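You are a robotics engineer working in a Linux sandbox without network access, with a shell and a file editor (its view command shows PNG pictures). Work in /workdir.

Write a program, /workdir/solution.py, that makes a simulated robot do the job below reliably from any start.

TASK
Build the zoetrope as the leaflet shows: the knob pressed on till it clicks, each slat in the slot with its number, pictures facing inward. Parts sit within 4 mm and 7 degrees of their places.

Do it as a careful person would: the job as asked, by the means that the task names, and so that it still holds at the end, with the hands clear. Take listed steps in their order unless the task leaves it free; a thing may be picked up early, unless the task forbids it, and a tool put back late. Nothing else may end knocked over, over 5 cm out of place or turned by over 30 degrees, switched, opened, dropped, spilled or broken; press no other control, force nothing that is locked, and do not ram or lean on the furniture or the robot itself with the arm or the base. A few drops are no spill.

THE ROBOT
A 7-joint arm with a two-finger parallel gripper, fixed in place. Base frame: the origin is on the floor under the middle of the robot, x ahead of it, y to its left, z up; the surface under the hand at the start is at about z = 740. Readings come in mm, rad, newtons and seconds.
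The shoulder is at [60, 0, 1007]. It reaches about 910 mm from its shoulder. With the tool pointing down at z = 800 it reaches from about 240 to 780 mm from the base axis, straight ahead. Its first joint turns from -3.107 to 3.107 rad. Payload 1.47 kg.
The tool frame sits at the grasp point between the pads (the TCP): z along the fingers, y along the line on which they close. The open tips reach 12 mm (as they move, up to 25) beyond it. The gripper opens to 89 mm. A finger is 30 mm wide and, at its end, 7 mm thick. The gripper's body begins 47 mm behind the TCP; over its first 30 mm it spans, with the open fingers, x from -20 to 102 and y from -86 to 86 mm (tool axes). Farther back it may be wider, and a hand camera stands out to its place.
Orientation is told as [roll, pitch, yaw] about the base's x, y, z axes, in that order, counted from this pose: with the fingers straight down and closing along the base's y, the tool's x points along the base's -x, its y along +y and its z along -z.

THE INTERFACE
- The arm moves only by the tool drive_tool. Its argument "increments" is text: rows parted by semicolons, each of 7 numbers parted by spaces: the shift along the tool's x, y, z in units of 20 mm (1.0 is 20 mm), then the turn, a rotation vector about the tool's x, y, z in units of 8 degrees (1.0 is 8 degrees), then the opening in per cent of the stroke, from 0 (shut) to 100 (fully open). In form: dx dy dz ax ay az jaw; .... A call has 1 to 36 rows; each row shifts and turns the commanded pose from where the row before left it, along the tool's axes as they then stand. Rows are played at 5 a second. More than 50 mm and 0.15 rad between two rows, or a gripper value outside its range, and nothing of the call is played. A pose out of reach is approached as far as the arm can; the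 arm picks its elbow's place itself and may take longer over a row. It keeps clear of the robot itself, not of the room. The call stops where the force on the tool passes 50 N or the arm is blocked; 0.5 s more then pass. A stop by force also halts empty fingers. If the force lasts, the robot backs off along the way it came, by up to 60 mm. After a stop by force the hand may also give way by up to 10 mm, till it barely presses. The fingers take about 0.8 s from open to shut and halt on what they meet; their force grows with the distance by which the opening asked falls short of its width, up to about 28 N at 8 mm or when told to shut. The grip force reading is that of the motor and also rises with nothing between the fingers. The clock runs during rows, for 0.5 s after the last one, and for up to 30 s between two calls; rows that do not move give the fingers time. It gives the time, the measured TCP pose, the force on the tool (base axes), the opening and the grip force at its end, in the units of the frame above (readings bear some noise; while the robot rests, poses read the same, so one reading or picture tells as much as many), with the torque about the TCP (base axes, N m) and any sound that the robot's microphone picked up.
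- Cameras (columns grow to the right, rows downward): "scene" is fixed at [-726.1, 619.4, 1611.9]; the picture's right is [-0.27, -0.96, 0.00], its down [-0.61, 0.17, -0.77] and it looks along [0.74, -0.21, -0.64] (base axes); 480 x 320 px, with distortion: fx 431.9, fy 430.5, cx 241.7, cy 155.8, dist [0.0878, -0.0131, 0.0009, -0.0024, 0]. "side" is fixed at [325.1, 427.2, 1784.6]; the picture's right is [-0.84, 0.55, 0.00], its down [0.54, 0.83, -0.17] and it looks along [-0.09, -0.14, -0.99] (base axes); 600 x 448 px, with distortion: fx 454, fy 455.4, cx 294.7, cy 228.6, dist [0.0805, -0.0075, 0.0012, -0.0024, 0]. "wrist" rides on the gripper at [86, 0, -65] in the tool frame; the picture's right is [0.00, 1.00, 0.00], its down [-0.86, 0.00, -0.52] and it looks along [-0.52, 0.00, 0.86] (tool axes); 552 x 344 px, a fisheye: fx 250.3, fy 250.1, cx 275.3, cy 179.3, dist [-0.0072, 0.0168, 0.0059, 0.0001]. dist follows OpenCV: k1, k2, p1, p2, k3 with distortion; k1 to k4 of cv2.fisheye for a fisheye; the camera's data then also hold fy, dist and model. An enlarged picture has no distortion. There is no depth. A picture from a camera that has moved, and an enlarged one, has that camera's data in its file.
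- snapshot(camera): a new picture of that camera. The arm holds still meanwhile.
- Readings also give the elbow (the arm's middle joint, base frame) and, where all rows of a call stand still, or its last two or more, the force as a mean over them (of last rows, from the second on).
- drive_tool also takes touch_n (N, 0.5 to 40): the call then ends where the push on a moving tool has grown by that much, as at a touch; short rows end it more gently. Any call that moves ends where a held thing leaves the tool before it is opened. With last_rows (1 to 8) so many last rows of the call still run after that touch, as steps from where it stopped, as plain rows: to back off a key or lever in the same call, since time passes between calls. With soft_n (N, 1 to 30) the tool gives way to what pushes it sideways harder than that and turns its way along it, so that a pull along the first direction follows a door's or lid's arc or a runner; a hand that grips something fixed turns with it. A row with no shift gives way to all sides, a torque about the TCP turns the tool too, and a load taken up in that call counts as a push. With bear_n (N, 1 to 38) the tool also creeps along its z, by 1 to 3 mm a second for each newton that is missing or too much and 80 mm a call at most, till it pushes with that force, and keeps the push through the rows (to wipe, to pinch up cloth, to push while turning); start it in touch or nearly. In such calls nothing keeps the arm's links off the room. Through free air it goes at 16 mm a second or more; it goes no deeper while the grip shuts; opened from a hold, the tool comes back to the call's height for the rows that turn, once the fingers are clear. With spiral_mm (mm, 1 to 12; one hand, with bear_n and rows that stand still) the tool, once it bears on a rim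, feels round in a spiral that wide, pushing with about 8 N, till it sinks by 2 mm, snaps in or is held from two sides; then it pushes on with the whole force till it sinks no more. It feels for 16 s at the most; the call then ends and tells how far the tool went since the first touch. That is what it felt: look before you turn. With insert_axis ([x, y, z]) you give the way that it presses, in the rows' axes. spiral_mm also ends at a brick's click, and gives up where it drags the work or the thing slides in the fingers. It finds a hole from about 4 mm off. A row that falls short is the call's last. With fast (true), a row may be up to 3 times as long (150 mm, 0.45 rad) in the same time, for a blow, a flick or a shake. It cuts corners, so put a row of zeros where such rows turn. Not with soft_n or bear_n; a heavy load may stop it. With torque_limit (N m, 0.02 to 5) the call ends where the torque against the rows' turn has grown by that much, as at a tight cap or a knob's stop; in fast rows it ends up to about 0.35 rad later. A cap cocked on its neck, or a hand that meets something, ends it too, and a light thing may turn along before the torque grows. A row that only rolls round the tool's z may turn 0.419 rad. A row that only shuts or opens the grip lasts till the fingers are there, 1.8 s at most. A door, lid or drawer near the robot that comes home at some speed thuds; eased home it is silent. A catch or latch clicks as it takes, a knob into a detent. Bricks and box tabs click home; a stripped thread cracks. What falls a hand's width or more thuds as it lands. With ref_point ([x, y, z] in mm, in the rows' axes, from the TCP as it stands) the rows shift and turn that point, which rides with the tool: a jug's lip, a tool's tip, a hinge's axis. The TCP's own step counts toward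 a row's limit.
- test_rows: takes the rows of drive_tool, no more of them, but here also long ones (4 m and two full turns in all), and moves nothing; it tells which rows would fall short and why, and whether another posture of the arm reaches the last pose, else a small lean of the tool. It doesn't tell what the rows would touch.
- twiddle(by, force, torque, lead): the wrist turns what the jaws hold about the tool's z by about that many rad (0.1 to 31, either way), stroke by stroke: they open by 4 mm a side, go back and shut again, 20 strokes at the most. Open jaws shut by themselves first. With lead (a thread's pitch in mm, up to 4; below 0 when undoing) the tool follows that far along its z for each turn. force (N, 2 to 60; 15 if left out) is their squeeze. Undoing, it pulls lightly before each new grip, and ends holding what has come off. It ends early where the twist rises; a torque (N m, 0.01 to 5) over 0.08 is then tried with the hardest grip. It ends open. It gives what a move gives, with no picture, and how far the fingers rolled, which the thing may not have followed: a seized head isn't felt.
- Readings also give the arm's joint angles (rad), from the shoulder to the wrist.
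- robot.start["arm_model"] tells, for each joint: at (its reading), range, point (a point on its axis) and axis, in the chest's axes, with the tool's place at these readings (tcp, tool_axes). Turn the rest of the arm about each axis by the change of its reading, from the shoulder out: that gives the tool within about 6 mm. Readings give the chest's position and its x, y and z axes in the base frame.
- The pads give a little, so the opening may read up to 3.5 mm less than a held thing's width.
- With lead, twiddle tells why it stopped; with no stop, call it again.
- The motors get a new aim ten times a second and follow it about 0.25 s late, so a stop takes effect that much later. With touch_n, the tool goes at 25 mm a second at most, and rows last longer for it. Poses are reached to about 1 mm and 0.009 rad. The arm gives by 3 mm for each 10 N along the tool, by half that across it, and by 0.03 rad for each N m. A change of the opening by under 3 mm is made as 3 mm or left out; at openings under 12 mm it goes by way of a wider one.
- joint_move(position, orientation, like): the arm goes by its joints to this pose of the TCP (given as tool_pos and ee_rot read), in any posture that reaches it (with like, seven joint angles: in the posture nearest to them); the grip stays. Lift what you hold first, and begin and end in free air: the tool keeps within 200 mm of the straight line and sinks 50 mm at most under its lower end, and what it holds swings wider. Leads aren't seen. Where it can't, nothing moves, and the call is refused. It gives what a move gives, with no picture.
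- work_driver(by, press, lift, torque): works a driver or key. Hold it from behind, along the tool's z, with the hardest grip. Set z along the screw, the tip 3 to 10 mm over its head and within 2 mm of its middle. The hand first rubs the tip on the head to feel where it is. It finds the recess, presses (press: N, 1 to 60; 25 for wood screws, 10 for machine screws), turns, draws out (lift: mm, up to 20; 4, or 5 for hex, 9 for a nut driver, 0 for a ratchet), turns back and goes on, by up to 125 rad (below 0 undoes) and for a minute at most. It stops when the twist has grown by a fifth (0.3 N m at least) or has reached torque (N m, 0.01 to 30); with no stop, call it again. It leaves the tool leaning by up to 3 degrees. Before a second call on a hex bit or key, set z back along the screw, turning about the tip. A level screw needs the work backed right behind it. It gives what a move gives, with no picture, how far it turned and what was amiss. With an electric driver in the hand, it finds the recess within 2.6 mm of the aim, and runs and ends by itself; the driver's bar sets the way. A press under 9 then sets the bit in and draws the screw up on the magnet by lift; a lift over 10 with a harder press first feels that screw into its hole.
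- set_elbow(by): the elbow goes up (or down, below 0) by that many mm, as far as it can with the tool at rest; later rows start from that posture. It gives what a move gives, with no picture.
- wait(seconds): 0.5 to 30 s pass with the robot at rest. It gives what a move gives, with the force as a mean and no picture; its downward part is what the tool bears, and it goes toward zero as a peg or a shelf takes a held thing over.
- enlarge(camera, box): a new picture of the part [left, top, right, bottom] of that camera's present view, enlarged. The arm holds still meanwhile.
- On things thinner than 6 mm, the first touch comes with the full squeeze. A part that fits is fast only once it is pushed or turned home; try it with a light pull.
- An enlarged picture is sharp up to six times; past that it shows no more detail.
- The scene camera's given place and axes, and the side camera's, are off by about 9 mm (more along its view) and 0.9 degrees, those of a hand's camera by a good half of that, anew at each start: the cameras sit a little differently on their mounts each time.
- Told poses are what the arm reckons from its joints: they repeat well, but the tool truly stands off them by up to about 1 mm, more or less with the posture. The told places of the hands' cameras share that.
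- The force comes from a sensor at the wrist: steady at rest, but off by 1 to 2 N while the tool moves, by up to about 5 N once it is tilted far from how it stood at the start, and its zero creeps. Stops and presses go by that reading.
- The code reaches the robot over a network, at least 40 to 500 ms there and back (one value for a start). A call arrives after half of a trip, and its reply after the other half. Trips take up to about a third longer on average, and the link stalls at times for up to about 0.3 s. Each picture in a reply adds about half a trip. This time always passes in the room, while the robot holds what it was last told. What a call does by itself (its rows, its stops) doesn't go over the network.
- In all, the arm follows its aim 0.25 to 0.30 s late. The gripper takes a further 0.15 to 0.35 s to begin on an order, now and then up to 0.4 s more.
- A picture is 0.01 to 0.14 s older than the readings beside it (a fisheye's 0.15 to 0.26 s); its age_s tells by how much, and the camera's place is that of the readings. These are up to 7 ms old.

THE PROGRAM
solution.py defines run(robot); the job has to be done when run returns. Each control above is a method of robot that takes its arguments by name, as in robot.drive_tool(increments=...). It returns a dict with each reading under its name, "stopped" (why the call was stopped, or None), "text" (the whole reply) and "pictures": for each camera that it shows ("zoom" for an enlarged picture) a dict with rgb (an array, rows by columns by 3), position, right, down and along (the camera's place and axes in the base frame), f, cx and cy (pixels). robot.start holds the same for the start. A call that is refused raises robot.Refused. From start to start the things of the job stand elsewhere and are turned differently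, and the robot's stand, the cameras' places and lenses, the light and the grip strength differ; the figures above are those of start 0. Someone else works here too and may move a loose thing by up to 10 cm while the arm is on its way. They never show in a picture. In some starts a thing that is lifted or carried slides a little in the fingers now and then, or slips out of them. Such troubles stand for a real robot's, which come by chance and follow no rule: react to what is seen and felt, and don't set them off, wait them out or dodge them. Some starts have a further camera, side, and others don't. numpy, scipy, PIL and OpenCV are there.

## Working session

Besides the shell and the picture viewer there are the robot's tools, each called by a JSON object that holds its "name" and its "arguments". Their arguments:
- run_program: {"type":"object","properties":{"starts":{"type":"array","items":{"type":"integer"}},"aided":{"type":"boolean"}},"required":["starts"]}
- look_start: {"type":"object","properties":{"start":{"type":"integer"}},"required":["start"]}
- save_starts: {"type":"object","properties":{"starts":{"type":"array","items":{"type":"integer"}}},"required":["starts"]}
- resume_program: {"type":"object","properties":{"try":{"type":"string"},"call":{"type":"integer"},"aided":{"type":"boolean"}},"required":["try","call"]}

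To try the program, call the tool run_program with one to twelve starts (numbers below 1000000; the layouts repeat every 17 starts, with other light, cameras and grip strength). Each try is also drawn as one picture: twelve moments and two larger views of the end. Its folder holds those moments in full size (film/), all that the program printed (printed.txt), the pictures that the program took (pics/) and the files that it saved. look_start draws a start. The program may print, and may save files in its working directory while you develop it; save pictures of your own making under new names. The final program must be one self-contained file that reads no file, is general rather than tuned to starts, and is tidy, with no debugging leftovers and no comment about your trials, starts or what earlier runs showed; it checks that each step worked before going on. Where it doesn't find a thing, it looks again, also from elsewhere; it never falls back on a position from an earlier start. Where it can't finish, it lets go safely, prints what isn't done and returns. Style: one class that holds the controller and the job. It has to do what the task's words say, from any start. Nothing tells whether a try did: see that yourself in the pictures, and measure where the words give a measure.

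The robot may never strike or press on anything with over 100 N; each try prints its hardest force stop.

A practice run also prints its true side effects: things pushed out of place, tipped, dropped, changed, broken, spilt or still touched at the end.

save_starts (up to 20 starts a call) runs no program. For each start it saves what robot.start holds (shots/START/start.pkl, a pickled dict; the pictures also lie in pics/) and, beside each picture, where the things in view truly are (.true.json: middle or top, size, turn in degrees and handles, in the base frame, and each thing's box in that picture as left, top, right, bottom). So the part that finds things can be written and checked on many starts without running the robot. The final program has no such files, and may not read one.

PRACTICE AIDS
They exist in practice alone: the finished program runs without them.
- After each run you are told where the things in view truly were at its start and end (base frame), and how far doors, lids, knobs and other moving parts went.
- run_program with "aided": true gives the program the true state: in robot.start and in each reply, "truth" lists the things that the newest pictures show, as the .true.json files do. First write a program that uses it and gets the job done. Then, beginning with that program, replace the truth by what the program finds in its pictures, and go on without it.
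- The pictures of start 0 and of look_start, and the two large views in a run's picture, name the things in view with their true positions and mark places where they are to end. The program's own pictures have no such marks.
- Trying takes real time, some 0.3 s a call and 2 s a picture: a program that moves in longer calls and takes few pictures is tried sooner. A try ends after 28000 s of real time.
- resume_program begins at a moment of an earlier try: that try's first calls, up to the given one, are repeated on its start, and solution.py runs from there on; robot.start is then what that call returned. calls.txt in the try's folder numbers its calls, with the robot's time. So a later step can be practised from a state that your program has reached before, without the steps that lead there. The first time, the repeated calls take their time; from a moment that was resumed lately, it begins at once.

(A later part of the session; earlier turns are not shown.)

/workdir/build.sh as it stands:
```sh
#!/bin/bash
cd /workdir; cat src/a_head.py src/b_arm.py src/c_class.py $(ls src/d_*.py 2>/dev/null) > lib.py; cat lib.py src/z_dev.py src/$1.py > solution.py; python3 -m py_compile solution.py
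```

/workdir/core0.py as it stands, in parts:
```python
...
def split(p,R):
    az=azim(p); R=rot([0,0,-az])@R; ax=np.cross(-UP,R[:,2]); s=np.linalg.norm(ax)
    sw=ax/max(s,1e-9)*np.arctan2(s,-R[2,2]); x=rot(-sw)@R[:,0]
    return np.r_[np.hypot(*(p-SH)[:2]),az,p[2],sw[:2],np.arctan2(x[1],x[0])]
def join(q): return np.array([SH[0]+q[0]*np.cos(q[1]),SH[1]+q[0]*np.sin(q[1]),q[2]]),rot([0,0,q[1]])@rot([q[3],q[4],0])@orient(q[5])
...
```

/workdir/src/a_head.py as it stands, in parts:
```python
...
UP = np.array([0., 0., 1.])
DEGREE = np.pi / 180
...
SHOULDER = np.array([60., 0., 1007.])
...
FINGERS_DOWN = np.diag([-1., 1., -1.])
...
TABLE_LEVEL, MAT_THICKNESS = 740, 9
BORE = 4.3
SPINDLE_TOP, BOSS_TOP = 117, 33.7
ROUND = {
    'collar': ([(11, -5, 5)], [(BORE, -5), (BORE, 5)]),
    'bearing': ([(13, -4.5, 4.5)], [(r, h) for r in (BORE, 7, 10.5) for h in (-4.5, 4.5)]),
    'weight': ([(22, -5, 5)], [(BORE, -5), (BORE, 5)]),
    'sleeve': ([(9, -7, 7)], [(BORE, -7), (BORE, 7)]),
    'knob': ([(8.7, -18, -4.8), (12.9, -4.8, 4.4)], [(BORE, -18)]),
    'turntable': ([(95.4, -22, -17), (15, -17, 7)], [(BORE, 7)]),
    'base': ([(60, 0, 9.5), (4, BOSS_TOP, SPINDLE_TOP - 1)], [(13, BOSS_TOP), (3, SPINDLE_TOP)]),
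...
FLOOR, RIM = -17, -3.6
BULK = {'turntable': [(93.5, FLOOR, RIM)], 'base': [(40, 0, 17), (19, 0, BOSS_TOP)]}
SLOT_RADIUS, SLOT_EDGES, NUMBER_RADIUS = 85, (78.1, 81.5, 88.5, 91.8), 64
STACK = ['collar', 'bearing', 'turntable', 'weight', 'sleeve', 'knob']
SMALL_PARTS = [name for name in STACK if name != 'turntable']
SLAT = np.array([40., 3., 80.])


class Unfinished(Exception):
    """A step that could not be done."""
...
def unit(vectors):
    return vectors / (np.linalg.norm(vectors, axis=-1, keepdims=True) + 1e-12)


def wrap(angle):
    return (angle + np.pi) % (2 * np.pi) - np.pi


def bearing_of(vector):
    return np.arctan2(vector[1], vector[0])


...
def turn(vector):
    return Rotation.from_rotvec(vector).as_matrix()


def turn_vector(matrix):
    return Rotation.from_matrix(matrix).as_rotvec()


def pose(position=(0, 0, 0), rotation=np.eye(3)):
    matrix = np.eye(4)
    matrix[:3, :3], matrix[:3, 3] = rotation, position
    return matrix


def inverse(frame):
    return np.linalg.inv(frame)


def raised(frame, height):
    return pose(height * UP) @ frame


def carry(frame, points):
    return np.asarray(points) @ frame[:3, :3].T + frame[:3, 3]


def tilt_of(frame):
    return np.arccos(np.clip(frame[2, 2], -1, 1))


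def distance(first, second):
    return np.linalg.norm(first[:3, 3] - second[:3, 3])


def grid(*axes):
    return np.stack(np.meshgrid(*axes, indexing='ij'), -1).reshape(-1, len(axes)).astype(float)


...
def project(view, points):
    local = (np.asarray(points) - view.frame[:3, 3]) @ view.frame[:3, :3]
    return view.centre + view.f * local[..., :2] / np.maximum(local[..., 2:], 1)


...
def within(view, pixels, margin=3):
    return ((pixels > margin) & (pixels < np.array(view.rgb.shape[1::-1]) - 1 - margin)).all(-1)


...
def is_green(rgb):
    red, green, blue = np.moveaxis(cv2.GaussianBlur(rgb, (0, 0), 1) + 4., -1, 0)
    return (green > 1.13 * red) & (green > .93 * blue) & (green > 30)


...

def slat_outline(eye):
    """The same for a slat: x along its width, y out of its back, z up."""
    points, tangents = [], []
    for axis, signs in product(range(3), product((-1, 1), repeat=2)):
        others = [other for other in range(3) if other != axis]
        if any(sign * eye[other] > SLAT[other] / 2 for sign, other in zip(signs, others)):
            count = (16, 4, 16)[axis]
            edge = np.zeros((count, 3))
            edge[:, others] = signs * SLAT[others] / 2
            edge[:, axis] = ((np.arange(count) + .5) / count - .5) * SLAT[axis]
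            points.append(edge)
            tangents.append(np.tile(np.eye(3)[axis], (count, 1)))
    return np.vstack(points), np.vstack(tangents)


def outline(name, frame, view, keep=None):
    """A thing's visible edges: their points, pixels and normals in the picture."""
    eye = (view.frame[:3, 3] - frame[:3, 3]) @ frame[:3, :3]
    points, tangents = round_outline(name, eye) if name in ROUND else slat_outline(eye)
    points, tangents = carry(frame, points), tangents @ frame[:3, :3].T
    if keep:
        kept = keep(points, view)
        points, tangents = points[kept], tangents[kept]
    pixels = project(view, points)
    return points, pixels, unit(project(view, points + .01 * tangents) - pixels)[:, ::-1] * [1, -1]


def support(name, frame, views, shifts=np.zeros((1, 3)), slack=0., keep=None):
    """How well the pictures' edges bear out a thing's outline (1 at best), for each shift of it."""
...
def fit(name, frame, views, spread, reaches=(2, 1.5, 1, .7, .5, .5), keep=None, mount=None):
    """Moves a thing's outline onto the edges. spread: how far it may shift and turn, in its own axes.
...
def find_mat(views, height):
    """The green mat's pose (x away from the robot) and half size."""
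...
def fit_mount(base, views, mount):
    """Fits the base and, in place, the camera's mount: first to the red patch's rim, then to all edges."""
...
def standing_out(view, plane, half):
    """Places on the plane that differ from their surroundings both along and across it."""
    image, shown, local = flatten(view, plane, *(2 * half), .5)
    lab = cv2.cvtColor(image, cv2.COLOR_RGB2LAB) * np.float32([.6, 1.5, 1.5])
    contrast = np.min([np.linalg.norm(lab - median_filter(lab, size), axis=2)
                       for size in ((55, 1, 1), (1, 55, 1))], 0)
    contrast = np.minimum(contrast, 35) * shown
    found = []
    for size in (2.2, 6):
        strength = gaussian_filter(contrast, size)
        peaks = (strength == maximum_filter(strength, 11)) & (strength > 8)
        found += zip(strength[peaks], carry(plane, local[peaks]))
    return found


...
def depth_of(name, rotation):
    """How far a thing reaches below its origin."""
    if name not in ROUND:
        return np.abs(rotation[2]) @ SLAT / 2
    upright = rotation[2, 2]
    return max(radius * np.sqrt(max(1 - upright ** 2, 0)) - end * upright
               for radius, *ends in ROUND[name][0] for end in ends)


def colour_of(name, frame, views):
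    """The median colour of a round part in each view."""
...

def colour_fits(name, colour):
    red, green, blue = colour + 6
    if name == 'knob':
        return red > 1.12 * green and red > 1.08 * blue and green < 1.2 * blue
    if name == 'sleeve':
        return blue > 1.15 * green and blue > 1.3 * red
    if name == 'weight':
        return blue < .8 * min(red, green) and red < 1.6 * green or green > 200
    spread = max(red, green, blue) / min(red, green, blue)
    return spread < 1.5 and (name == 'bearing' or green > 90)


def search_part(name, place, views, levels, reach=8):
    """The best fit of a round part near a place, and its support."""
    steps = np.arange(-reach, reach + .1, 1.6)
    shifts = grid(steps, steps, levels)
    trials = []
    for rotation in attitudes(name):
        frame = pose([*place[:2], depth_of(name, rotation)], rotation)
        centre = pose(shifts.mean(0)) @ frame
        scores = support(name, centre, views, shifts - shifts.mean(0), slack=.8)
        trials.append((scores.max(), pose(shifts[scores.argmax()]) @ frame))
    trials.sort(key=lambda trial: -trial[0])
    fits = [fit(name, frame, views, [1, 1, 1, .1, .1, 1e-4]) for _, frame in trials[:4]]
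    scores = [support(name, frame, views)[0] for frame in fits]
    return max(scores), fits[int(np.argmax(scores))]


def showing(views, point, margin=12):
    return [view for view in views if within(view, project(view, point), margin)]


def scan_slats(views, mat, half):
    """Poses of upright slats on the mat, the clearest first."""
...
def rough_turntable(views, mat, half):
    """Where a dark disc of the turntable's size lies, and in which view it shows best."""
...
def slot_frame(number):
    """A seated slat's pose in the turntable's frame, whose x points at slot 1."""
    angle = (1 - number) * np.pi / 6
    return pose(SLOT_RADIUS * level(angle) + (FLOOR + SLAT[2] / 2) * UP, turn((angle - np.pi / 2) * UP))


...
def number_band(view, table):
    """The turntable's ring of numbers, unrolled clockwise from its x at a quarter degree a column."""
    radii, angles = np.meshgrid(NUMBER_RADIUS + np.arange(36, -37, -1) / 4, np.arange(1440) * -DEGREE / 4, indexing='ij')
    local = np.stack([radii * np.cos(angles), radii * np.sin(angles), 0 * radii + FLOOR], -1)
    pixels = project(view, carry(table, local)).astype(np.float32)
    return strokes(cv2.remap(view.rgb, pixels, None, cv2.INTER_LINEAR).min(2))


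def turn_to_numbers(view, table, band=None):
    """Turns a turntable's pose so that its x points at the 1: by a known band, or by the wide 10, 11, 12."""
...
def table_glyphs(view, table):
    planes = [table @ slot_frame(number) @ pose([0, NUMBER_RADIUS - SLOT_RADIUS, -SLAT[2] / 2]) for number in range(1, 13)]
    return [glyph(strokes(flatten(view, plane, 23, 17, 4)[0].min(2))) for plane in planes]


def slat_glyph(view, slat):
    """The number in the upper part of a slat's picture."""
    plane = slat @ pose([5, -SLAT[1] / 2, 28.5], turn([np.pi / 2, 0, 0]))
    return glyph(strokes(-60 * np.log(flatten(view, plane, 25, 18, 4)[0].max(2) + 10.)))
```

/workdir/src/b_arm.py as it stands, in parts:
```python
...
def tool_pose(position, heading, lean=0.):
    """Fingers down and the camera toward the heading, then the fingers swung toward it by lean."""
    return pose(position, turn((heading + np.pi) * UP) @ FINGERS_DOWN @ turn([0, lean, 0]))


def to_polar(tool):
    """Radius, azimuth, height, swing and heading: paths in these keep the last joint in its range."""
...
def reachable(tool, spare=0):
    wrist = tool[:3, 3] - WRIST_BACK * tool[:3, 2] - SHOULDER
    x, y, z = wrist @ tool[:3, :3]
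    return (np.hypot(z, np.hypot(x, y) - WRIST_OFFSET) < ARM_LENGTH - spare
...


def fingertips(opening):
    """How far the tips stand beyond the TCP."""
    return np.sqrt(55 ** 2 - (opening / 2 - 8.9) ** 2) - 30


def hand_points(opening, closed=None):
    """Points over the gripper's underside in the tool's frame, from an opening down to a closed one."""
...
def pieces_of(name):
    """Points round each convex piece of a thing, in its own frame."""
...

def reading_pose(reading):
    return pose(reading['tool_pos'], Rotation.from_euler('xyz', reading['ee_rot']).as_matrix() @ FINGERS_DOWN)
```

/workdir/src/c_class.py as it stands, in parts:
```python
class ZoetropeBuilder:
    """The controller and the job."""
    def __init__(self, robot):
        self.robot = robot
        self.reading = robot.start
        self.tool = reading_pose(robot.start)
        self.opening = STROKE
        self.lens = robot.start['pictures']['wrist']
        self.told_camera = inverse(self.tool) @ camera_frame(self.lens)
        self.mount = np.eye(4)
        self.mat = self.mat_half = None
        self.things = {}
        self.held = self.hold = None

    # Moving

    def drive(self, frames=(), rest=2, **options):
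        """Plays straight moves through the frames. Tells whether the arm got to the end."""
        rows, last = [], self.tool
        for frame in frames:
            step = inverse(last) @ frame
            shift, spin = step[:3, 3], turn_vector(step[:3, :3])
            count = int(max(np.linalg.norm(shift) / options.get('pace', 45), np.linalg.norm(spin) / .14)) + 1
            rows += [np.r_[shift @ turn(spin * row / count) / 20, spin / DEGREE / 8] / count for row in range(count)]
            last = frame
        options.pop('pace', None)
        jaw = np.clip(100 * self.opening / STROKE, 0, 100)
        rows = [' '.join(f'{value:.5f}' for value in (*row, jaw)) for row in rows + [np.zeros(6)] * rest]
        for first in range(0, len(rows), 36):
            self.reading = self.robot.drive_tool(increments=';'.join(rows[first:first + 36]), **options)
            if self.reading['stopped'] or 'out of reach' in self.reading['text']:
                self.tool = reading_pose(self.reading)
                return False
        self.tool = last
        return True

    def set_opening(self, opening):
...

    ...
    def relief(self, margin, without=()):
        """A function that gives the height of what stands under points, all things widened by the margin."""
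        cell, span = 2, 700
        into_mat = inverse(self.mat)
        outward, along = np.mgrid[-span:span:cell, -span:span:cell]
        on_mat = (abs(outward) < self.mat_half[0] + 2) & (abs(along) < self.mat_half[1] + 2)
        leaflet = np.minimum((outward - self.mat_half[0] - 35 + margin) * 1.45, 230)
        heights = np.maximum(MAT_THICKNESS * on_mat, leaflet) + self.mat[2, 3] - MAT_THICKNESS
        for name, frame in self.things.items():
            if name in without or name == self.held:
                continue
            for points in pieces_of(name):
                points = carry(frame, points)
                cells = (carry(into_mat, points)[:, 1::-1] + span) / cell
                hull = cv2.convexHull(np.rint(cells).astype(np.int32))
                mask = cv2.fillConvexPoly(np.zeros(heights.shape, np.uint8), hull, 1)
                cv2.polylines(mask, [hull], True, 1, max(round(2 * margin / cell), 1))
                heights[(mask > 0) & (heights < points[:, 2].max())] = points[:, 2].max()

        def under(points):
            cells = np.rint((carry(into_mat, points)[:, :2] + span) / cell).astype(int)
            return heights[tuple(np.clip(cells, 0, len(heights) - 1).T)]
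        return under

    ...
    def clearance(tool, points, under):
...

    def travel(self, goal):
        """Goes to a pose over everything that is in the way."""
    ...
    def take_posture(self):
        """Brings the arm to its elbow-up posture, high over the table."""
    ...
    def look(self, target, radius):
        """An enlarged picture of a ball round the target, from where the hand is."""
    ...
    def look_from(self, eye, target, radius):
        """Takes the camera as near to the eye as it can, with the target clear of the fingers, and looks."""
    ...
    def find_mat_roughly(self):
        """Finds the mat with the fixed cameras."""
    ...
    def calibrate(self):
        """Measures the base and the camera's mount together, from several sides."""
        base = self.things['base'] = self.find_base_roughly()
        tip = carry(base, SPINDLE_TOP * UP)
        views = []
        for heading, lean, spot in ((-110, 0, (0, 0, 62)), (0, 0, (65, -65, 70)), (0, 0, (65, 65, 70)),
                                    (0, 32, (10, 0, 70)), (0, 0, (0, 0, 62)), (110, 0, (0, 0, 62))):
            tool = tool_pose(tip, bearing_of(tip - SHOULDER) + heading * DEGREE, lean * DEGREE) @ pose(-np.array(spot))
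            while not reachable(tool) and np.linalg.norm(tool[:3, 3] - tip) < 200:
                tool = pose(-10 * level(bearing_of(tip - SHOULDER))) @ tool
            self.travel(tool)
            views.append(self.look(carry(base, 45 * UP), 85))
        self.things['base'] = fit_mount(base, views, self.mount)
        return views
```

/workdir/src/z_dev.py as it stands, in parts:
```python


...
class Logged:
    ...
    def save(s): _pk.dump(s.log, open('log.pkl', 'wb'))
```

View /workdir/v/m.png

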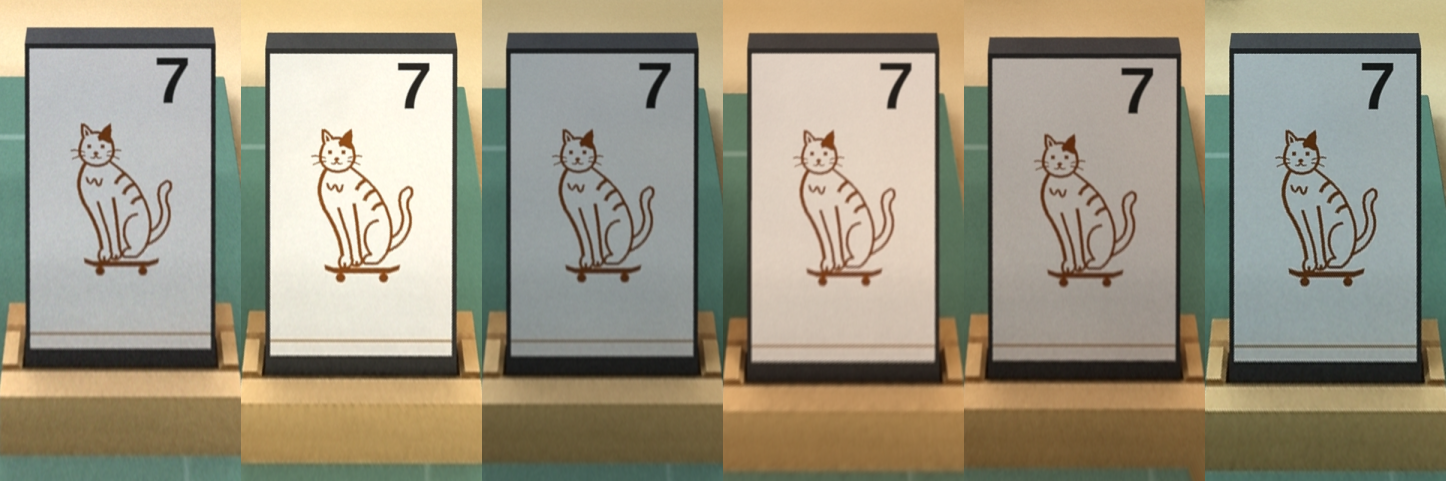

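```bash
cd /workdir; python3 - <<'E'
s=open('src/a_head.py').read()
s=s.replace("""    'turntable': ([(95.4, -22, -17), (15, -17, 7)], [(BORE, 7)]),""","""    'turntable': ([(15, -17, 7)], [(BORE, 7)]),""")
s=s.replace("BULK = {'turntable': [(93.5, FLOOR, RIM)],","BULK = {'turntable': [(93.5, -22, RIM)],")
s=s.replace("for radius, *ends in ROUND[name][0] for end in ends)","for radius, *ends in ROUND[name][0] + BULK.get(name, []) for end in ends)")
s=s.replace("SLAT = np.array([40., 3., 80.])","SLAT = np.array([40., 3., 80.])\nPICTURE_SIDE, PICTURE_BOTTOM, PICTURE_TOP = 19, -24.5, 39")
i=s.index("def slat_outline"); j=s.index("def outline(")
s=s[:i]+'''def slat_outline(eye):
    """The same for a slat: x along its width, y out of its back, z up."""
    edges = []
    for axis, signs in product(range(3), product((-1, 1), repeat=2)):
        others = [other for other in range(3) if other != axis]
        faces = sum(sign * eye[other] > SLAT[other] / 2 for sign, other in zip(signs, others))
        if faces == 1 or faces == 2 and axis == 1:
            ends = np.outer([-1, 1], SLAT / 2)
            ends[:, others] = signs * SLAT[others] / 2
            edges.append(ends)
    if eye[1] < -.2 * np.linalg.norm(eye):
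        corners = np.array([[PICTURE_SIDE * side, -SLAT[1] / 2, height] for side, height in
                            ((-1, PICTURE_BOTTOM), (-1, PICTURE_TOP), (1, PICTURE_TOP), (1, PICTURE_BOTTOM))])
        edges += zip(corners, np.roll(corners, 1, 0))
    points, tangents = [], []
    for first, last in edges:
        count = int(np.clip(np.linalg.norm(last - first) / 3, 4, 20))
        points.append(first + np.outer((np.arange(count) + .5) / count, last - first))
        tangents.append(np.tile(unit(last - first), (count, 1)))
    return np.vstack(points), np.vstack(tangents)


'''+s[j:]
s=s.replace("    contrast = np.minimum(contrast, 35) * shown\n","    contrast = np.minimum(contrast, 35) * shown * np.where(is_green(image), .25, 1)\n")
s=s.replace('''def colour_fits(name, colour):
    red, green, blue = colour + 6''','''def colour_fits(name, colour):
    """Whether a part can show this colour, under any light."""
    red, green, blue = colour + 6''')
s=s.replace('''def showing(''','''def settle(name, frame, views, spread, steps, keep=None):
    """Fits a thing that may be off its pose by the steps along its own axes. Gives the support too."""
    shifts = grid(*steps) @ frame[:3, :3].T
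    scores = support(name, frame, views, shifts, .6, keep)
    fits = [fit(name, start, views, spread, (1.2, 1, .7, .5, .5), keep)
            for start in (frame, pose(shifts[scores.argmax()]) @ frame)]
    scores = [support(name, frame, views, keep=keep)[0] for frame in fits]
    return max(scores), fits[int(np.argmax(scores))]


def span(reach, step=1.):
    return np.arange(-reach, reach + step / 2, step)


def showing(''')
s=s.replace("np.arange(-reach, reach + .1, 1.6)","span(reach, 1.6)")
open('src/a_head.py','w').write(s)

s=open('src/c_class.py').read()
s=s.replace("options.get('pace', 45)","pace").replace("        options.pop('pace', None)\n","").replace("def drive(self, frames=(), rest=2, **options):","def drive(self, frames=(), rest=2, pace=45, **options):")
s=s.replace("cell, span = 2, 700","cell, extent = 2, 700").replace("[-span:span:cell, -span:span:cell]","[-extent:extent:cell, -extent:extent:cell]").replace("+ span) / cell","+ extent) / cell")
s=s.replace("        self.held = self.hold = None\n","        self.held = self.hold = None\n        self.band = self.glyphs = None\n        self.done = []\n")
s=s.replace("        self.things['base'] = fit_mount(base, views, self.mount)\n        return views\n","""        self.things['base'] = fit_mount(base, views, self.mount)
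        self.note('cal', self.things['base'][:3, 3], self.mount[:3, 3], support('base', self.things['base'], views))
        return support('base', self.things['base'], views)[0] > .65
""")
open('src/c_class.py','w').write(s)
E
cat > src/d_job.py <<'E'

    def note(self, *words):
        pass

    # Finding the kit

    def survey(self, outward=0):
        stations = [carry(self.mat, [outward, along, 0]) for along in (-285, -95, 95, 285)]
        if np.linalg.norm(stations[0] - self.tool[:3, 3]) > np.linalg.norm(stations[-1] - self.tool[:3, 3]):
            stations.reverse()
        return [self.look_from(station + 380 * UP, station, 215) for station in stations]

    def find(self, names):
        """Looks the table over for these things, from other places while any is missing."""
        for name in names:
            self.things.pop(name, None)
        for outward in (0, -90, 70):
            views = self.survey(outward)
            if len(names) > len(STACK):
                self.mat, self.mat_half = find_mat(views, self.things['base'][2, 3])
            missing = [name for name in names if name not in self.things]
            if 'turntable' in missing:
                self.find_turntable(views)
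            if 'turntable' not in self.things:
                continue
            if any(name in SLATS for name in missing):
                self.find_slats(views, [name for name in SLATS if name in missing])
            if any(name in SMALL_PARTS for name in missing):
                self.find_parts(views, [name for name in SMALL_PARTS if name in missing])
            if all(name in self.things for name in names):
                return
        raise Unfinished(f'not found: {[name for name in names if name not in self.things]}')

    def find_turntable(self, views):
        table = rough_turntable(views, self.mat, self.mat_half)
        if table is not None:
            self.things['turntable'] = table
            if not self.measure_loose_turntable():
                del self.things['turntable']

    def measure_loose_turntable(self):
        """Measures the turntable on the mat from above, and learns its numbers."""
        centre = self.things['turntable'][:3, 3]
        view = self.look_from(centre + 240 * UP, centre, 118)
        table = rough_turntable([view], self.mat, self.mat_half)
        if table is None:
            return False
        for _ in range(2):
            table = turn_to_numbers(view, table)
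            score, table = settle('turntable', table, [view], [5, 5, .01, .001, .001, .05], (span(6), span(6), [0]))
        self.note('turntable', table[:3, 3], bearing_of(table[:3, 0]) / DEGREE - 90, score)
        self.things['turntable'] = table
        if score < .6 or not within(view, project(view, carry(table, pieces_of('turntable')[-1]))).all():
            return False
        self.band, self.glyphs = number_band(view, table), table_glyphs(view, table)
        return True

    def above_holders(self, points, _view):
        return points[:, 2] > self.mat[2, 3] + 15

    def find_slats(self, views, names):
        """Looks at the face of every unknown slat and reads its number."""
        under = self.relief(8, without=SMALL_PARTS)
        places = [frame for score, frame in scan_slats(views, self.mat, self.mat_half)
                  if score > .25 and under(frame[None, :3, 3])[0] < self.mat[2, 3] + 5][:len(names) + 3]
        likely, spare = places[:len(names)], places[len(names):]
        self.things.update({f'unread {index}': frame for index, frame in enumerate(likely)})
        found = []
        while len(found) < len(names) and likely + spare:
            queue = likely or spare
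            frame = queue.pop(int(np.argmin([distance(frame, self.tool) for frame in queue])))
            target = carry(frame, 14 * UP)
            view = self.look_from(target - 125 * frame[:3, 1] + 165 * UP, target, 56)
            score, frame = settle('slat', frame, [view], [2, 2, .01, .003, .003, .02],
                                  (span(26, 1.3), span(10, .8), [0]), self.above_holders)
            likeness = [(slat_glyph(view, frame) * self.glyphs[SLATS.index(name)]).sum() for name in names]
            self.note('slat face', names[np.argmax(likeness)], frame[:3, 3], score, np.sort(likeness)[-2:])
            if score > .5 and max(likeness) > .7 and all(distance(frame, other) > 30 for other, _ in found):
                found.append((frame, likeness))
        self.things = {name: frame for name, frame in self.things.items() if not name.startswith('unread')}
        if found:
            for row, column in zip(*linear_sum_assignment([likeness for _, likeness in found], maximize=True)):
                self.things[names[column]] = found[row][0]

    def find_parts(self, views, names):
        """Gives each of the small parts the place that fits it best."""
        under, places = self.relief(5), []
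        sightings = [(strength, place, view) for view in views
                     for strength, place in standing_out(view, raised(self.mat, 5), self.mat_half + [35, 90])]
        for _, place, view in sorted(sightings, key=lambda sighting: -sighting[0]):
            ray = place + np.outer(np.linspace(0, .25, 30), view.frame[:3, 3] - place)
            if (ray[:, 2] > under(ray) - 2).all() and all(np.linalg.norm(place - other) > 7 for other in places):
                places.append(place)
        finds = []
        for place, name in product(places[:24], names):
            seen = showing(views, place)
            if seen:
                score, frame = search_part(name, place, seen, self.mat[2, 3] - np.array([0, MAT_THICKNESS]))
                colours = [colour_fits(name, colour) for colour in colour_of(name, frame, seen)]
                finds.append((score * (.2 + .8 * np.mean(colours or [0])), name, frame))
        spots, table = [], {}
        for score, name, frame in sorted(finds, key=lambda find: -find[0]):
            if score > .3:
                near = [index for index, spot in enumerate(spots) if np.hypot(*(spot - frame[:3, 3])[:2]) < 14]
                if not near:
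                    spots.append(frame[:3, 3])
                table.setdefault((near[0] if near else len(spots) - 1, name), (score, frame))
        scores = np.array([[table.get((spot, name), [0])[0] for name in names] for spot in range(len(spots))])
        for spot, column in zip(*linear_sum_assignment(scores.reshape(-1, len(names)), maximize=True)):
            if scores[spot, column]:
                self.things[names[column]] = table[spot, names[column]][1]
                self.note('part', names[column], scores[spot, column], self.things[names[column]][:3, 3], tilt_of(self.things[names[column]]) / DEGREE, len(places))

    # Taking hold

    def measure_loose(self, name, views):
        """Measures a loose round thing in close pictures. Tells whether it is still there."""
        frame = self.things[name]
        if name == 'turntable':
            score, frame = settle(name, frame, views, [2, 2, .3, .003, .003, .02], (span(5), span(5), [0]))
        else:
            floor = frame[2, 3] - depth_of(name, frame[:3, :3])
            levels = self.mat[2, 3] - np.array([0, 4.5, MAT_THICKNESS]) if len(views) == 1 else floor + span(3, 1.5)
            score, frame = search_part(name, frame[:3, 3], views, levels, 8 if len(views) == 1 else 4.8)
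            if not any(colour_fits(name, colour) for colour in colour_of(name, frame, views)):
                score = 0
            if name != 'knob' and frame[2, 2] < 0:
                frame = frame @ pose(rotation=turn([np.pi, 0, 0]))
            upright = pose([*frame[:2, 3], self.mat[2, 3] + depth_of(name, np.eye(3))])
            if tilt_of(frame) < 20 * DEGREE and distance(upright, frame) < 6:
                level_score, upright = settle(name, upright, views, [2, 2, .03, 1e-4, 1e-4, 1e-4], (span(3), span(3), [0]))
                if level_score > score - .06 > 0:
                    score, frame = level_score, upright
        last = support(name, frame, views[-1:])[0]
        self.note('loose', name, len(views), frame[:3, 3], tilt_of(frame) / DEGREE, score, last)
        if min(score, last) < .42:
            return False
        self.things[name] = frame
        return True

    def seat_of(self, name):
        """The height of a stacked thing's origin."""
        heights = [depth_of(other, np.eye(3)) + depth_of(other, FINGERS_DOWN) for other in STACK[:STACK.index(name)]]
        return self.things['base'][2, 3] + BOSS_TOP + sum(heights) + depth_of(name, np.eye(3))

    def on_spindle(self, name, yaw, height=None):
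        return pose([*self.things['base'][:2, 3], self.seat_of(name) if height is None else height], turn(yaw * UP))

    def plan_placing(self, name, hold, under=None):
        """The best yaw for a held part on the spindle, with its cost; None if there is none."""
        tip = self.things['base'][2, 3] + SPINDLE_TOP + depth_of(name, np.eye(3))
        outward = bearing_of(self.things['base'][:3, 3] - SHOULDER)
        options = []
        for yaw in np.arange(24) * np.pi / 12:
            low, high = (self.on_spindle(name, yaw, height) @ inverse(hold) for height in (None, tip + HOVER))
            if reachable(low, 5) and reachable(high, 5):
                cost = .15 * abs(to_polar(high)[5] - to_polar(self.tool)[5]) + .1 * abs(to_polar(high)[5])
                if name == 'turntable':
                    cost += 2 * abs(wrap(yaw - outward + 105 * DEGREE))
                if under:
                    cost += max(-self.clearance(raised(low, 15), hand_points(width_of(name) + GAP), under), 0) / 5
                options.append((cost, yaw))
        return min(options, default=None)

    def plan_grasp(self, name):
        """The best pose in which to shut the fingers on a round thing."""
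        frame, width = self.things[name], width_of(name)
        _, bottom, top = ROUND[name][0][-1]
        under, points = self.relief(3, without=[name]), hand_points(width + GAP, width)
        sides = [frame] if name in ('knob', 'turntable') else [frame, frame @ pose(rotation=turn([np.pi, 0, 0]))]
        line = np.outer(np.linspace(max(bottom, -top), top, 9), UP)
        now, options = to_polar(self.tool), []
        for side, heading, lean in product(sides, np.arange(24) * np.pi / 12, np.arange(-72, 33, 8) * DEGREE):
            rise = bearing_of(side[2, :2]) if tilt_of(side) > DEGREE else 0
            aimed = side @ tool_pose((0, 0, 0), rise + heading, lean)
            if aimed[2, 2] > -np.cos(52 * DEGREE):
                continue
            offset = np.clip(-22 * aimed[2, 0], -8, 8)
            for depth in np.arange(top + 5, 0, -1.):
                tool = aimed @ pose([-offset, 0, depth - fingertips(width)])
                if not (reachable(tool, 3) and reachable(raised(tool, 40), 3)):
                    break
                if self.clearance(tool, points, under) > 2:
                    touch = carry(inverse(tool) @ side, line)
                    covered = np.mean((abs(touch[:, 0]) < 14) & (touch[:, 2] < fingertips(width) - .5))
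                    crowded = self.clearance(raised(tool, 12), hand_points(width + GAP + 8), under) < 4
                    cost = (4 * (1 - covered) + abs(lean) + 4 * max(LEAST_LEAN - lean, 0) + 3 * (lean < LEAST_LEAN)
                            + .5 * np.arccos(-tool[2, 2]) + abs(tool[2, 1]) + crowded
                            + .15 * abs(to_polar(tool)[5] - now[5]) + .05 * abs(to_polar(tool)[5]))
                    options.append((cost, tool, side, lean))
                    break
        best = None
        for cost, tool, side, lean in sorted(options, key=lambda option: option[0])[:40]:
            placing = self.plan_placing(name, inverse(tool) @ side) if lean >= LEAST_LEAN else (0, None)
            if placing and (best is None or cost + placing[0] < best[0]):
                best = cost + placing[0], tool, side, lean
        if best is None:
            raise Unfinished(f'no way to take the {name}')
        self.note('grasp', name, best[0], 'lean', best[3] / DEGREE, to_polar(best[1])[[0, 2]], to_polar(best[1])[3:] / DEGREE)
        return best[1], best[2]

    def take(self, name, tool, frame, width):
        """Comes down on a thing from above, shuts the fingers and lifts it."""
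        self.drive([raised(tool, self.tool[2, 3] - tool[2, 3])], rest=1)
        if not self.drive([tool], pace=4, touch_n=5) and self.tool[2, 3] > tool[2, 3] + 2.5:
            self.drive([raised(self.tool, 40)])
            return False
        opening = self.opening
        self.set_opening(0)
        tool = reading_pose(self.reading)
        self.note('shut', name, self.reading['opening'], self.reading['finger_force'], self.reading['wrist_force'])
        if not width - 4.5 < self.reading['opening'] < width + 2.5:
            self.set_opening(opening)
            self.drive([raised(self.tool, 40)])
            return False
        self.held, self.hold = name, between_pads(inverse(tool) @ frame, name)
        return self.drive([raised(self.tool, 32)], pace=12, rest=1)

    def pick_round(self, name):
        """Takes a round thing, having measured it from above and again from the hand's place over it."""
        for _ in range(5):
            if name == 'turntable':
                views, there = [], self.measure_loose_turntable()
            else:
                centre = self.things[name][:3, 3]
                views = [self.look_from(centre + 175 * UP, centre, 45)]
                there = self.measure_loose(name, views)
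            if there:
                self.opening = width_of(name) + GAP
                tool, frame = self.plan_grasp(name)
            while there and len(views) < 4:
                self.travel(raised(tool, 40))
                views.append(self.look(frame[:3, 3], 105 if name == 'turntable' else 45))
                there = self.measure_loose(name, views)
                if there:
                    tool, frame = self.plan_grasp(name)
                    step = inverse(self.tool) @ raised(tool, 40)
                    if np.linalg.norm(step[:3, 3]) < 15 and np.linalg.norm(turn_vector(step[:3, :3])) < .3:
                        if self.take(name, tool, frame, width_of(name)):
                            return
                        break
            if not there:
                self.find([name])
        raise Unfinished(f'the {name} could not be taken')

    def let_go(self, opening, rise):
        if self.held:
            self.things[self.held] = self.tool @ self.hold
        self.held = None
        self.set_opening(opening)
        self.drive([raised(self.tool, rise)], pace=20, rest=3)

    # The stack

    def measure_hold(self, view):
        """Measures how a round thing sits in the fingers. Tells whether it is there."""
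        name, tool = self.held, reading_pose(self.reading)
        frame = tool @ self.hold
        square = pose(rotation=turn(bearing_of(self.hold[1, :2]) * UP - np.pi / 2 * UP))
        fits = [settle(name, frame @ square @ pose(rotation=turn([0, slip, 0])), [view],
                       [1, .1, 1, .002, .1, .01 if name == 'turntable' else 1e-4], (span(6), [0], span(8)))
                for slip in np.array([0, -8, 8, -18, 18]) * DEGREE]
        score, frame = max(fits, key=lambda found: found[0])
        hold = inverse(tool) @ frame @ inverse(square)
        self.note('hold', name, score, (hold[:3, 3] - self.hold[:3, 3]), turn_vector(hold[:3, :3] @ self.hold[:3, :3].T) / DEGREE)
        if score > .45:
            self.hold = hold
        return score > .45

    def measure_spindle(self, view):
        base = self.things['base']
        score, base = settle('base', base, [view], [1, 1, .001, 1e-5, 1e-5, 1e-5], (span(3, .5), span(3, .5), [0]),
                             lambda points, _: points[:, 2] > base[2, 3] + SPINDLE_TOP - 12)
        self.note('spindle', score, base[:3, 3] - self.things['base'][:3, 3])
        if score > .5:
            self.things['base'] = base

    def thread(self, name):
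        """Puts the held part on the spindle and lets it go."""
        foot = depth_of(name, np.eye(3))
        tip = self.things['base'][2, 3] + SPINDLE_TOP + foot
        _, yaw = self.plan_placing(name, self.hold, self.relief(3, without=['base']))
        for attempt in range(4):
            self.travel(self.on_spindle(name, yaw, tip + HOVER) @ inverse(self.hold))
            if name == 'turntable':
                view = self.look(carry(self.tool, [35, 0, 30]), 75)
            else:
                view = self.look(self.on_spindle(name, yaw, tip + HOVER / 2 - 2)[:3, 3], 42)
                self.measure_spindle(view)
            if not self.measure_hold(view):
                return False

            def at(height):
                return self.on_spindle(name, yaw, height) @ inverse(self.hold)

            self.drive([at(tip + HOVER), at(tip + 4)], pace=20, rest=3)
            entered = self.drive([at(tip - 5)], pace=1.5, rest=0, touch_n=6)
            self.note('enter', name, entered, (reading_pose(self.reading) @ self.hold)[2, 3] - tip, self.reading['wrist_force'], self.reading['text'][-200:] if not entered else '')
            if entered or (self.tool @ self.hold)[2, 3] < tip - 3:
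                break
            self.drive([raised(self.tool, HOVER)])
        else:
            raise Unfinished(f'the {name} does not go onto the spindle')
        lowest, under, points = self.seat_of(name), self.relief(2), hand_points(width_of(name) + 6, width_of(name))
        lowest += max(2.5 - self.clearance(at(lowest), points, under), 0)
        if name == 'knob':
            self.drive(rest=12, bear_n=36, insert_axis=(-self.tool[2, :3]).tolist())
            self.note('press', self.reading['text'])
            self.tool = reading_pose(self.reading)
        else:
            self.drive([at(lowest + .5)], pace=4, touch_n=9)
        self.note('down', name, (reading_pose(self.reading) @ self.hold)[2, 3] - self.seat_of(name), self.reading['wrist_force'], self.reading['stopped'])
        self.let_go(width_of(name) + 6, tip - foot + 45 - self.tool[2, 3])
        return True

    def height_on_spindle(self, name):
        """How far over its seat a part sits on the spindle; None if it is not there."""
        seat = self.on_spindle(name, 0)
        if name == 'turntable':
            view = self.look(seat[:3, 3], 115)
            seat = turn_to_numbers(view, seat, self.band)
        else:
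            view = self.look(seat[:3, 3] + 8 * UP, 45)
        score, frame = settle(name, seat, [view], [.05, .05, 2, .005, .005, .02 if name == 'turntable' else 1e-4],
                              ([0], [0], np.arange(-2, 25, .7)))
        self.note('seated', name, score, frame[:3, 3] - seat[:3, 3], tilt_of(frame) / DEGREE)
        if score < .4:
            return None
        self.things[name] = frame
        return frame[2, 3] - seat[2, 3]

    def stand_up(self, name):
        """Sets a part that was taken lying down upright on a free spot of the mat."""
        under, wide = self.relief(3), self.relief(48)
        points = np.vstack([hand_points(width_of(name) + 8, width_of(name))])
        spots = carry(self.mat, grid(*(span(size - 50, 15) for size in self.mat_half), [0]))
        spots = spots[wide(spots) < self.mat[2, 3] + 1]
        options = []
        for spot in sorted(spots, key=lambda spot: np.linalg.norm(spot - self.tool[:3, 3]))[:12]:
            for heading, lean in product(np.arange(24) * np.pi / 12, np.array([-30, -26, -22, -18]) * DEGREE):
                tool = tool_pose(spot, heading, lean) @ pose(-self.hold[:3, 3])
                rest = depth_of(name, (tool @ self.hold)[:3, :3]) + .5
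                fall = max(2.5 - self.clearance(raised(tool, rest), points, under), 0)
                tool = raised(tool, rest + fall)
                if reachable(tool, 5) and reachable(raised(tool, 40), 5):
                    cost = fall / 20 + tilt_of(tool @ self.hold) + .05 * abs(to_polar(tool)[5] - to_polar(self.tool)[5])
                    options.append((cost, fall, tool))
        if not options:
            raise Unfinished(f'no free spot to stand the {name} on')
        _, fall, tool = min(options, key=lambda option: option[0])
        self.note('stand up', name, fall, tilt_of(tool @ self.hold) / DEGREE)
        self.travel(raised(tool, 30))
        self.drive([raised(tool, 6)], pace=10, rest=0, touch_n=4) and self.drive([tool], pace=2, touch_n=4)
        self.let_go(width_of(name) + 8, 40)

    def stack(self, name):
        for _ in range(6):
            self.pick_round(name)
            if np.arctan2(self.hold[0, 2], -self.hold[2, 2]) < LEAST_LEAN - DEGREE:
                self.stand_up(name)
                continue
            if self.thread(name):
                height = self.height_on_spindle(name)
                if height is not None:
                    return
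            raise Unfinished(f'the {name} is lost')
        raise Unfinished(f'the {name} is not on the spindle')

    # The slats

    def slot(self, name, turned=0.):
        table = self.things['turntable']
        return self.on_spindle('turntable', bearing_of(table[:3, 0]) + turned, table[2, 3]) @ slot_frame(SLATS.index(name) + 1)

    def plan_slat(self, name, turned=0.):
        """How to hold a slat so that both its holder and its slot are in reach; None if they are not."""
        options = []
        for side, lean in product((0, np.pi), np.array([0, 6, 12, 18, 24]) * DEGREE):
            grip = slat_grip(side, lean)
            start, end = self.things[name] @ grip, self.slot(name, turned) @ grip
            if all(reachable(tool, 4) for tool in (start, raised(start, 105), end, raised(end, SLAT_HOVER))):
                swing = abs(to_polar(start)[5] - to_polar(end)[5]) + abs(to_polar(start)[5] - to_polar(self.tool)[5])
                options.append((10 * lean + .2 * swing, grip))
        return min(options, key=lambda option: option[0], default=(0, None))[1]

    def measure_turntable(self, view):
        table = turn_to_numbers(view, self.on_spindle('turntable', 0, self.things['turntable'][2, 3]), self.band)
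        score, table = settle('turntable', table, [view], [1, 1, .01, 1e-4, 1e-4, .01], (span(2), span(2), [0]),
                              lambda points, _: np.hypot(*(points - table[:3, 3])[:, :2].T) > 30)
        self.note('table', score, table[:3, 3] - self.things['turntable'][:3, 3], wrap(bearing_of(table[:3, 0]) - bearing_of(self.things['turntable'][:3, 0])) / DEGREE)
        if score > .3:
            self.things['turntable'] = table
            self.things['base'][:2, 3] = table[:2, 3]
            self.things.update({name: self.slot(name) for name in SLATS if name in self.done})
        return score > .3

    def look_at_drum(self):
        centre = self.things['turntable'][:3, 3]
        view = self.look_from(centre + 270 * UP, centre + 30 * UP, 112)
        self.measure_turntable(view)
        return view

    def bring_slot_into_reach(self, name):
        """Turns the drum by a seated slat till this slot, and as many as may be of the next, can be reached."""
        waiting = [name] + [other for other in SLAT_ORDER if other not in self.done and other != name]
        for _ in range(4):
            if self.plan_slat(name) is not None:
                return

            def merit(angle):
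                served = [self.plan_slat(other, angle) is not None for other in waiting[:6]]
                return (served + [False]).index(False) - .2 * abs(angle)

            wanted = max(span(180, 10) * DEGREE, key=merit)
            wanted += np.sign(wanted) * 5 * DEGREE
            arcs = []
            for handle, side in product(set(self.done) & set(SLATS), (0, np.pi)):
                arc = []
                for angle in np.linspace(0, wanted, int(abs(wanted) / (3 * DEGREE)) + 2):
                    tool = self.slot(handle, angle) @ slat_grip(side, 0)
                    if not reachable(raised(tool, 45), 4):
                        break
                    arc.append(tool)
                arcs.append((len(arc), handle, arc))
            length, handle, arc = max(arcs, key=lambda option: option[:2], default=(0, None, None))
            if length < 2:
                break
            self.note('turn', wanted / DEGREE, handle, length * 3)
            self.opening = SLAT_OPENING
            self.travel(raised(arc[0], 45))
            if self.drive([arc[0]], pace=4, touch_n=5):
                self.set_opening(0)
                self.drive(arc[1:], rest=3)
                self.note('turned', self.reading['wrist_force'], self.reading['stopped'])
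                self.things['turntable'] = self.tool @ inverse(arc[0]) @ self.things['turntable']
            self.let_go(SLAT_OPENING, 45)
            self.look_at_drum()
        raise Unfinished(f'the slot of {name} is out of reach')

    def pick_slat(self, name):
        for _ in range(4):
            grip = self.plan_slat(name)
            self.opening = SLAT_OPENING + 4
            self.travel(raised(self.things[name] @ grip, 50))
            view = self.look(carry(self.things[name], 18 * UP), 48)
            score, frame = settle('slat', self.things[name], [view], [2, 2, .01, .02, .003, .03],
                                  (span(5), span(5, .7), [0]), self.above_holders)
            self.note('slat', name, score, (frame[:3, 3] - self.things[name][:3, 3]) @ frame[:3, :3], turn_vector(self.things[name][:3, :3].T @ frame[:3, :3]) / DEGREE)
            if score < .45:
                self.find([name])
                continue
            self.things[name] = frame
            if self.take(name, frame @ grip, frame, SLAT[1]):
                return
        raise Unfinished(f'{name} could not be taken')

    def insert(self, name):
        for attempt in range(3):
            self.travel(raised(self.slot(name) @ inverse(self.hold), SLAT_HOVER))
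            self.measure_turntable(self.look(self.things['turntable'][:3, 3], 118))
            tool = reading_pose(self.reading)
            view = self.look(carry(tool @ self.hold, [0, 0, 10]), 52)
            score, frame = settle('slat', tool @ self.hold, [view], [1, .1, 1, .005, .03, .005], (span(4), [0], span(8)))
            hold = inverse(tool) @ frame
            self.note('hold', name, score, (hold[:3, 3] - self.hold[:3, 3]), turn_vector(hold[:3, :3] @ self.hold[:3, :3].T) / DEGREE)
            seated = self.slot(name) @ inverse(self.hold)
            self.drive([raised(seated, SLAT_HOVER)], rest=1)
            self.drive([raised(seated, 19)], pace=20, rest=2)
            self.drive([raised(seated, -1.5)], pace=2, touch_n=8)
            short = self.reading['tool_pos'][2] - seated[2, 3]
            self.note('insert', name, short, self.reading['wrist_force'], self.reading['stopped'])
            if short < 3:
                self.tool = reading_pose(self.reading)
                self.let_go(SLAT_OPENING, 50)
                self.things[name] = self.slot(name)
                view = self.look(carry(self.things[name], 18 * UP), 48)
                return
            self.drive([raised(seated, SLAT_HOVER)], pace=20)
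        raise Unfinished(f'{name} does not go into its slot')

    def build(self):
        self.find_mat_roughly()
        self.take_posture()
        self.calibrate()
        self.find(STACK + SLATS)
        for name in STACK:
            self.stack(name)
            self.done.append(name)
        self.look_at_drum()
        for name in SLAT_ORDER:
            self.bring_slot_into_reach(name)
            self.pick_slat(name)
            self.insert(name)
            self.done.append(name)
        self.look_at_drum()
E
python3 - <<'E'
s=open('/workdir/src/a_head.py').read()
s=s.replace("PICTURE_SIDE, PICTURE_BOTTOM, PICTURE_TOP = 19, -24.5, 39","""PICTURE_SIDE, PICTURE_BOTTOM, PICTURE_TOP = 19, -24.5, 39
SLATS = [f'slat {number}' for number in range(1, 13)]
SLAT_ORDER = [f'slat {number}' for number in (1, 2, 3, 4, 5, 6, 12, 11, 10, 9, 8, 7)]

# The handling
GAP, HOVER, LEAST_LEAN = 13, 36, -25 * DEGREE
SLAT_OPENING, SLAT_OVERLAP, SLAT_HOVER = 14, 19, 100""")
open('/workdir/src/a_head.py','w').write(s)
s=open('/workdir/src/b_arm.py').read()
s=s.replace('''def reading_pose''','''def width_of(name):
    return 2 * ROUND[name][0][-1][0] if name in ROUND else SLAT[1]


def between_pads(hold, name):
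    """A thing's pose in the tool's frame once the pads have centred and squared it."""
    if name in ROUND:
        square = np.cross(hold[:3, 2], unit(hold[:3, 2] * [1, 0, 1]))
    else:
        square = np.cross(hold[:3, 1], [0, np.sign(hold[1, 1]), 0])
    return pose(hold[:3, 3] * [1, 0, 1], turn(square) @ hold[:3, :3])


def slat_grip(side, lean):
    """The tool's pose in a slat's frame when it holds it by its upper end."""
    return tool_pose((SLAT[2] / 2 - SLAT_OVERLAP) * UP, side, lean) @ pose(-fingertips(SLAT[1]) * UP)


def reading_pose''')
open('/workdir/src/b_arm.py','w').write(s)
E
cat >> src/z_dev.py <<'E'
def _fmt(w):
    if isinstance(w, (float, np.floating)): return '%.2f' % w
    return str(w)
def devrun(robot, body):
    L = Logged(robot); b = ZoetropeBuilder(L); notes = []
    def note(*w):
        notes.append('[%d] ' % (len(L.log) - 1) + ' '.join(_fmt(x) for x in w)); L.notes = notes
    b.note = note; t0 = _time.time()
    try: body(b); res = 'FINISHED'
    except Unfinished as e: res = 'UNFINISHED ' + str(e)
    except Exception: res = 'CRASH ' + _tb.format_exc()[-700:]
    for i, e in enumerate(L.log):
        if e[2].get('stopped') and 'touch' not in e[2]['stopped']: notes.append('[%d] STOP %s' % (i, e[2]['stopped']))
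        for l in e[2].get('text', '').split('\n'):
            if 'sound' in l or 'heard' in l or 'reach' in l: notes.append('[%d] TEXT %s' % (i, l))
    notes.sort(key=lambda n: int(n[1:n.index(']')]))
    open('notes.txt', 'w').write('\n'.join(notes + [res]) + '\n'); L.save(); print(res, 'real %.0f s' % (_time.time() - t0))
E
cat > src/x_full.py <<'E'

def run(robot): devrun(robot, lambda b: b.build())
E
./build.sh x_full
```

```text
(no output)
```

{"name": "run_program", "arguments": {"starts": [7]}}

```text
start 7: the program ran to its end; ended at 322 s after 164 calls; force stops 0; side effects: none; picture: runs/009_start7/film.png
truly, at the start (base frame, mm): thrust collar middle [296.0, 443.0, 754.0], turned -100.0 degrees; ball bearing middle [233.0, 377.0, 753.0], turned -144.0 degrees; hub weight middle [94.0, 397.0, 754.0], turned 91.0 degrees; spacer sleeve middle [308.0, 493.0, 756.0], turned 152.0 degrees; slotted turntable middle [204.0, 588.0, 763.0], turned -135.0 degrees; picture slat one middle [494.0, 198.0, 789.0], turned -45.0 degrees; picture slat two middle [617.0, 231.0, 789.0], turned -45.0 degrees; picture slat three middle [371.0, 166.0, 789.0], turned -45.0 degrees; picture slat four middle [584.0, 108.0, 789.0], turned -45.0 degrees; picture slat five middle [461.0, 75.0, 789.0], turned -45.0 degrees; picture slat six middle [526.0, 321.0, 789.0], turned -45.0 degrees; picture slat seven middle [662.0, 186.0, 789.0], turned -45.0 degrees; picture slat eight middle [507.0, 30.0, 789.0], turned -45.0 degrees; picture slat nine middle [449.0, 243.0, 789.0], turned -45.0 degrees; picture slat ten middle [416.0, 120.0, 789.0], turned -45.0 degrees; picture slat eleven middle [572.0, 276.0, 789.0], turned -45.0 degrees
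truly, at the end (base frame, mm): thrust collar middle [382.0, 382.0, 788.0], turned -120.0 degrees; ball bearing middle [382.0, 382.0, 797.0], turned -156.0 degrees; hub weight middle [382.0, 381.0, 836.0], turned 61.0 degrees; spacer sleeve middle [408.0, 352.0, 815.0], turned 178.0 degrees; slotted turntable middle [382.0, 381.0, 816.0], turned -150.0 degrees; picture slat one middle [494.0, 199.0, 789.0], turned -45.0 degrees; picture slat two middle [617.0, 231.0, 789.0], turned -45.0 degrees; picture slat three middle [371.0, 166.0, 789.0], turned -45.0 degrees; picture slat four middle [585.0, 108.0, 789.0], turned -45.0 degrees; picture slat five middle [462.0, 76.0, 789.0], turned -45.0 degrees; picture slat six middle [527.0, 322.0, 789.0], turned -45.0 degrees; picture slat seven middle [663.0, 186.0, 789.0], turned -45.0 degrees; picture slat eight middle [507.0, 30.0, 789.0], turned -45.0 degrees; picture slat nine middle [449.0, 244.0, 789.0], turned -45.0 degrees; picture slat ten middle [416.0, 121.0, 789.0], turned -45.0 degrees; picture slat eleven middle [572.0, 276.0, 789.0], turned -45.0 degrees
solution.py:1023: RuntimeWarning: invalid value encountered in arccos
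  + .5 * np.arccos(-tool[2, 2]) + abs(tool[2, 1]) + crowded
UNFINISHED the sleeve is lost real 659 s
```

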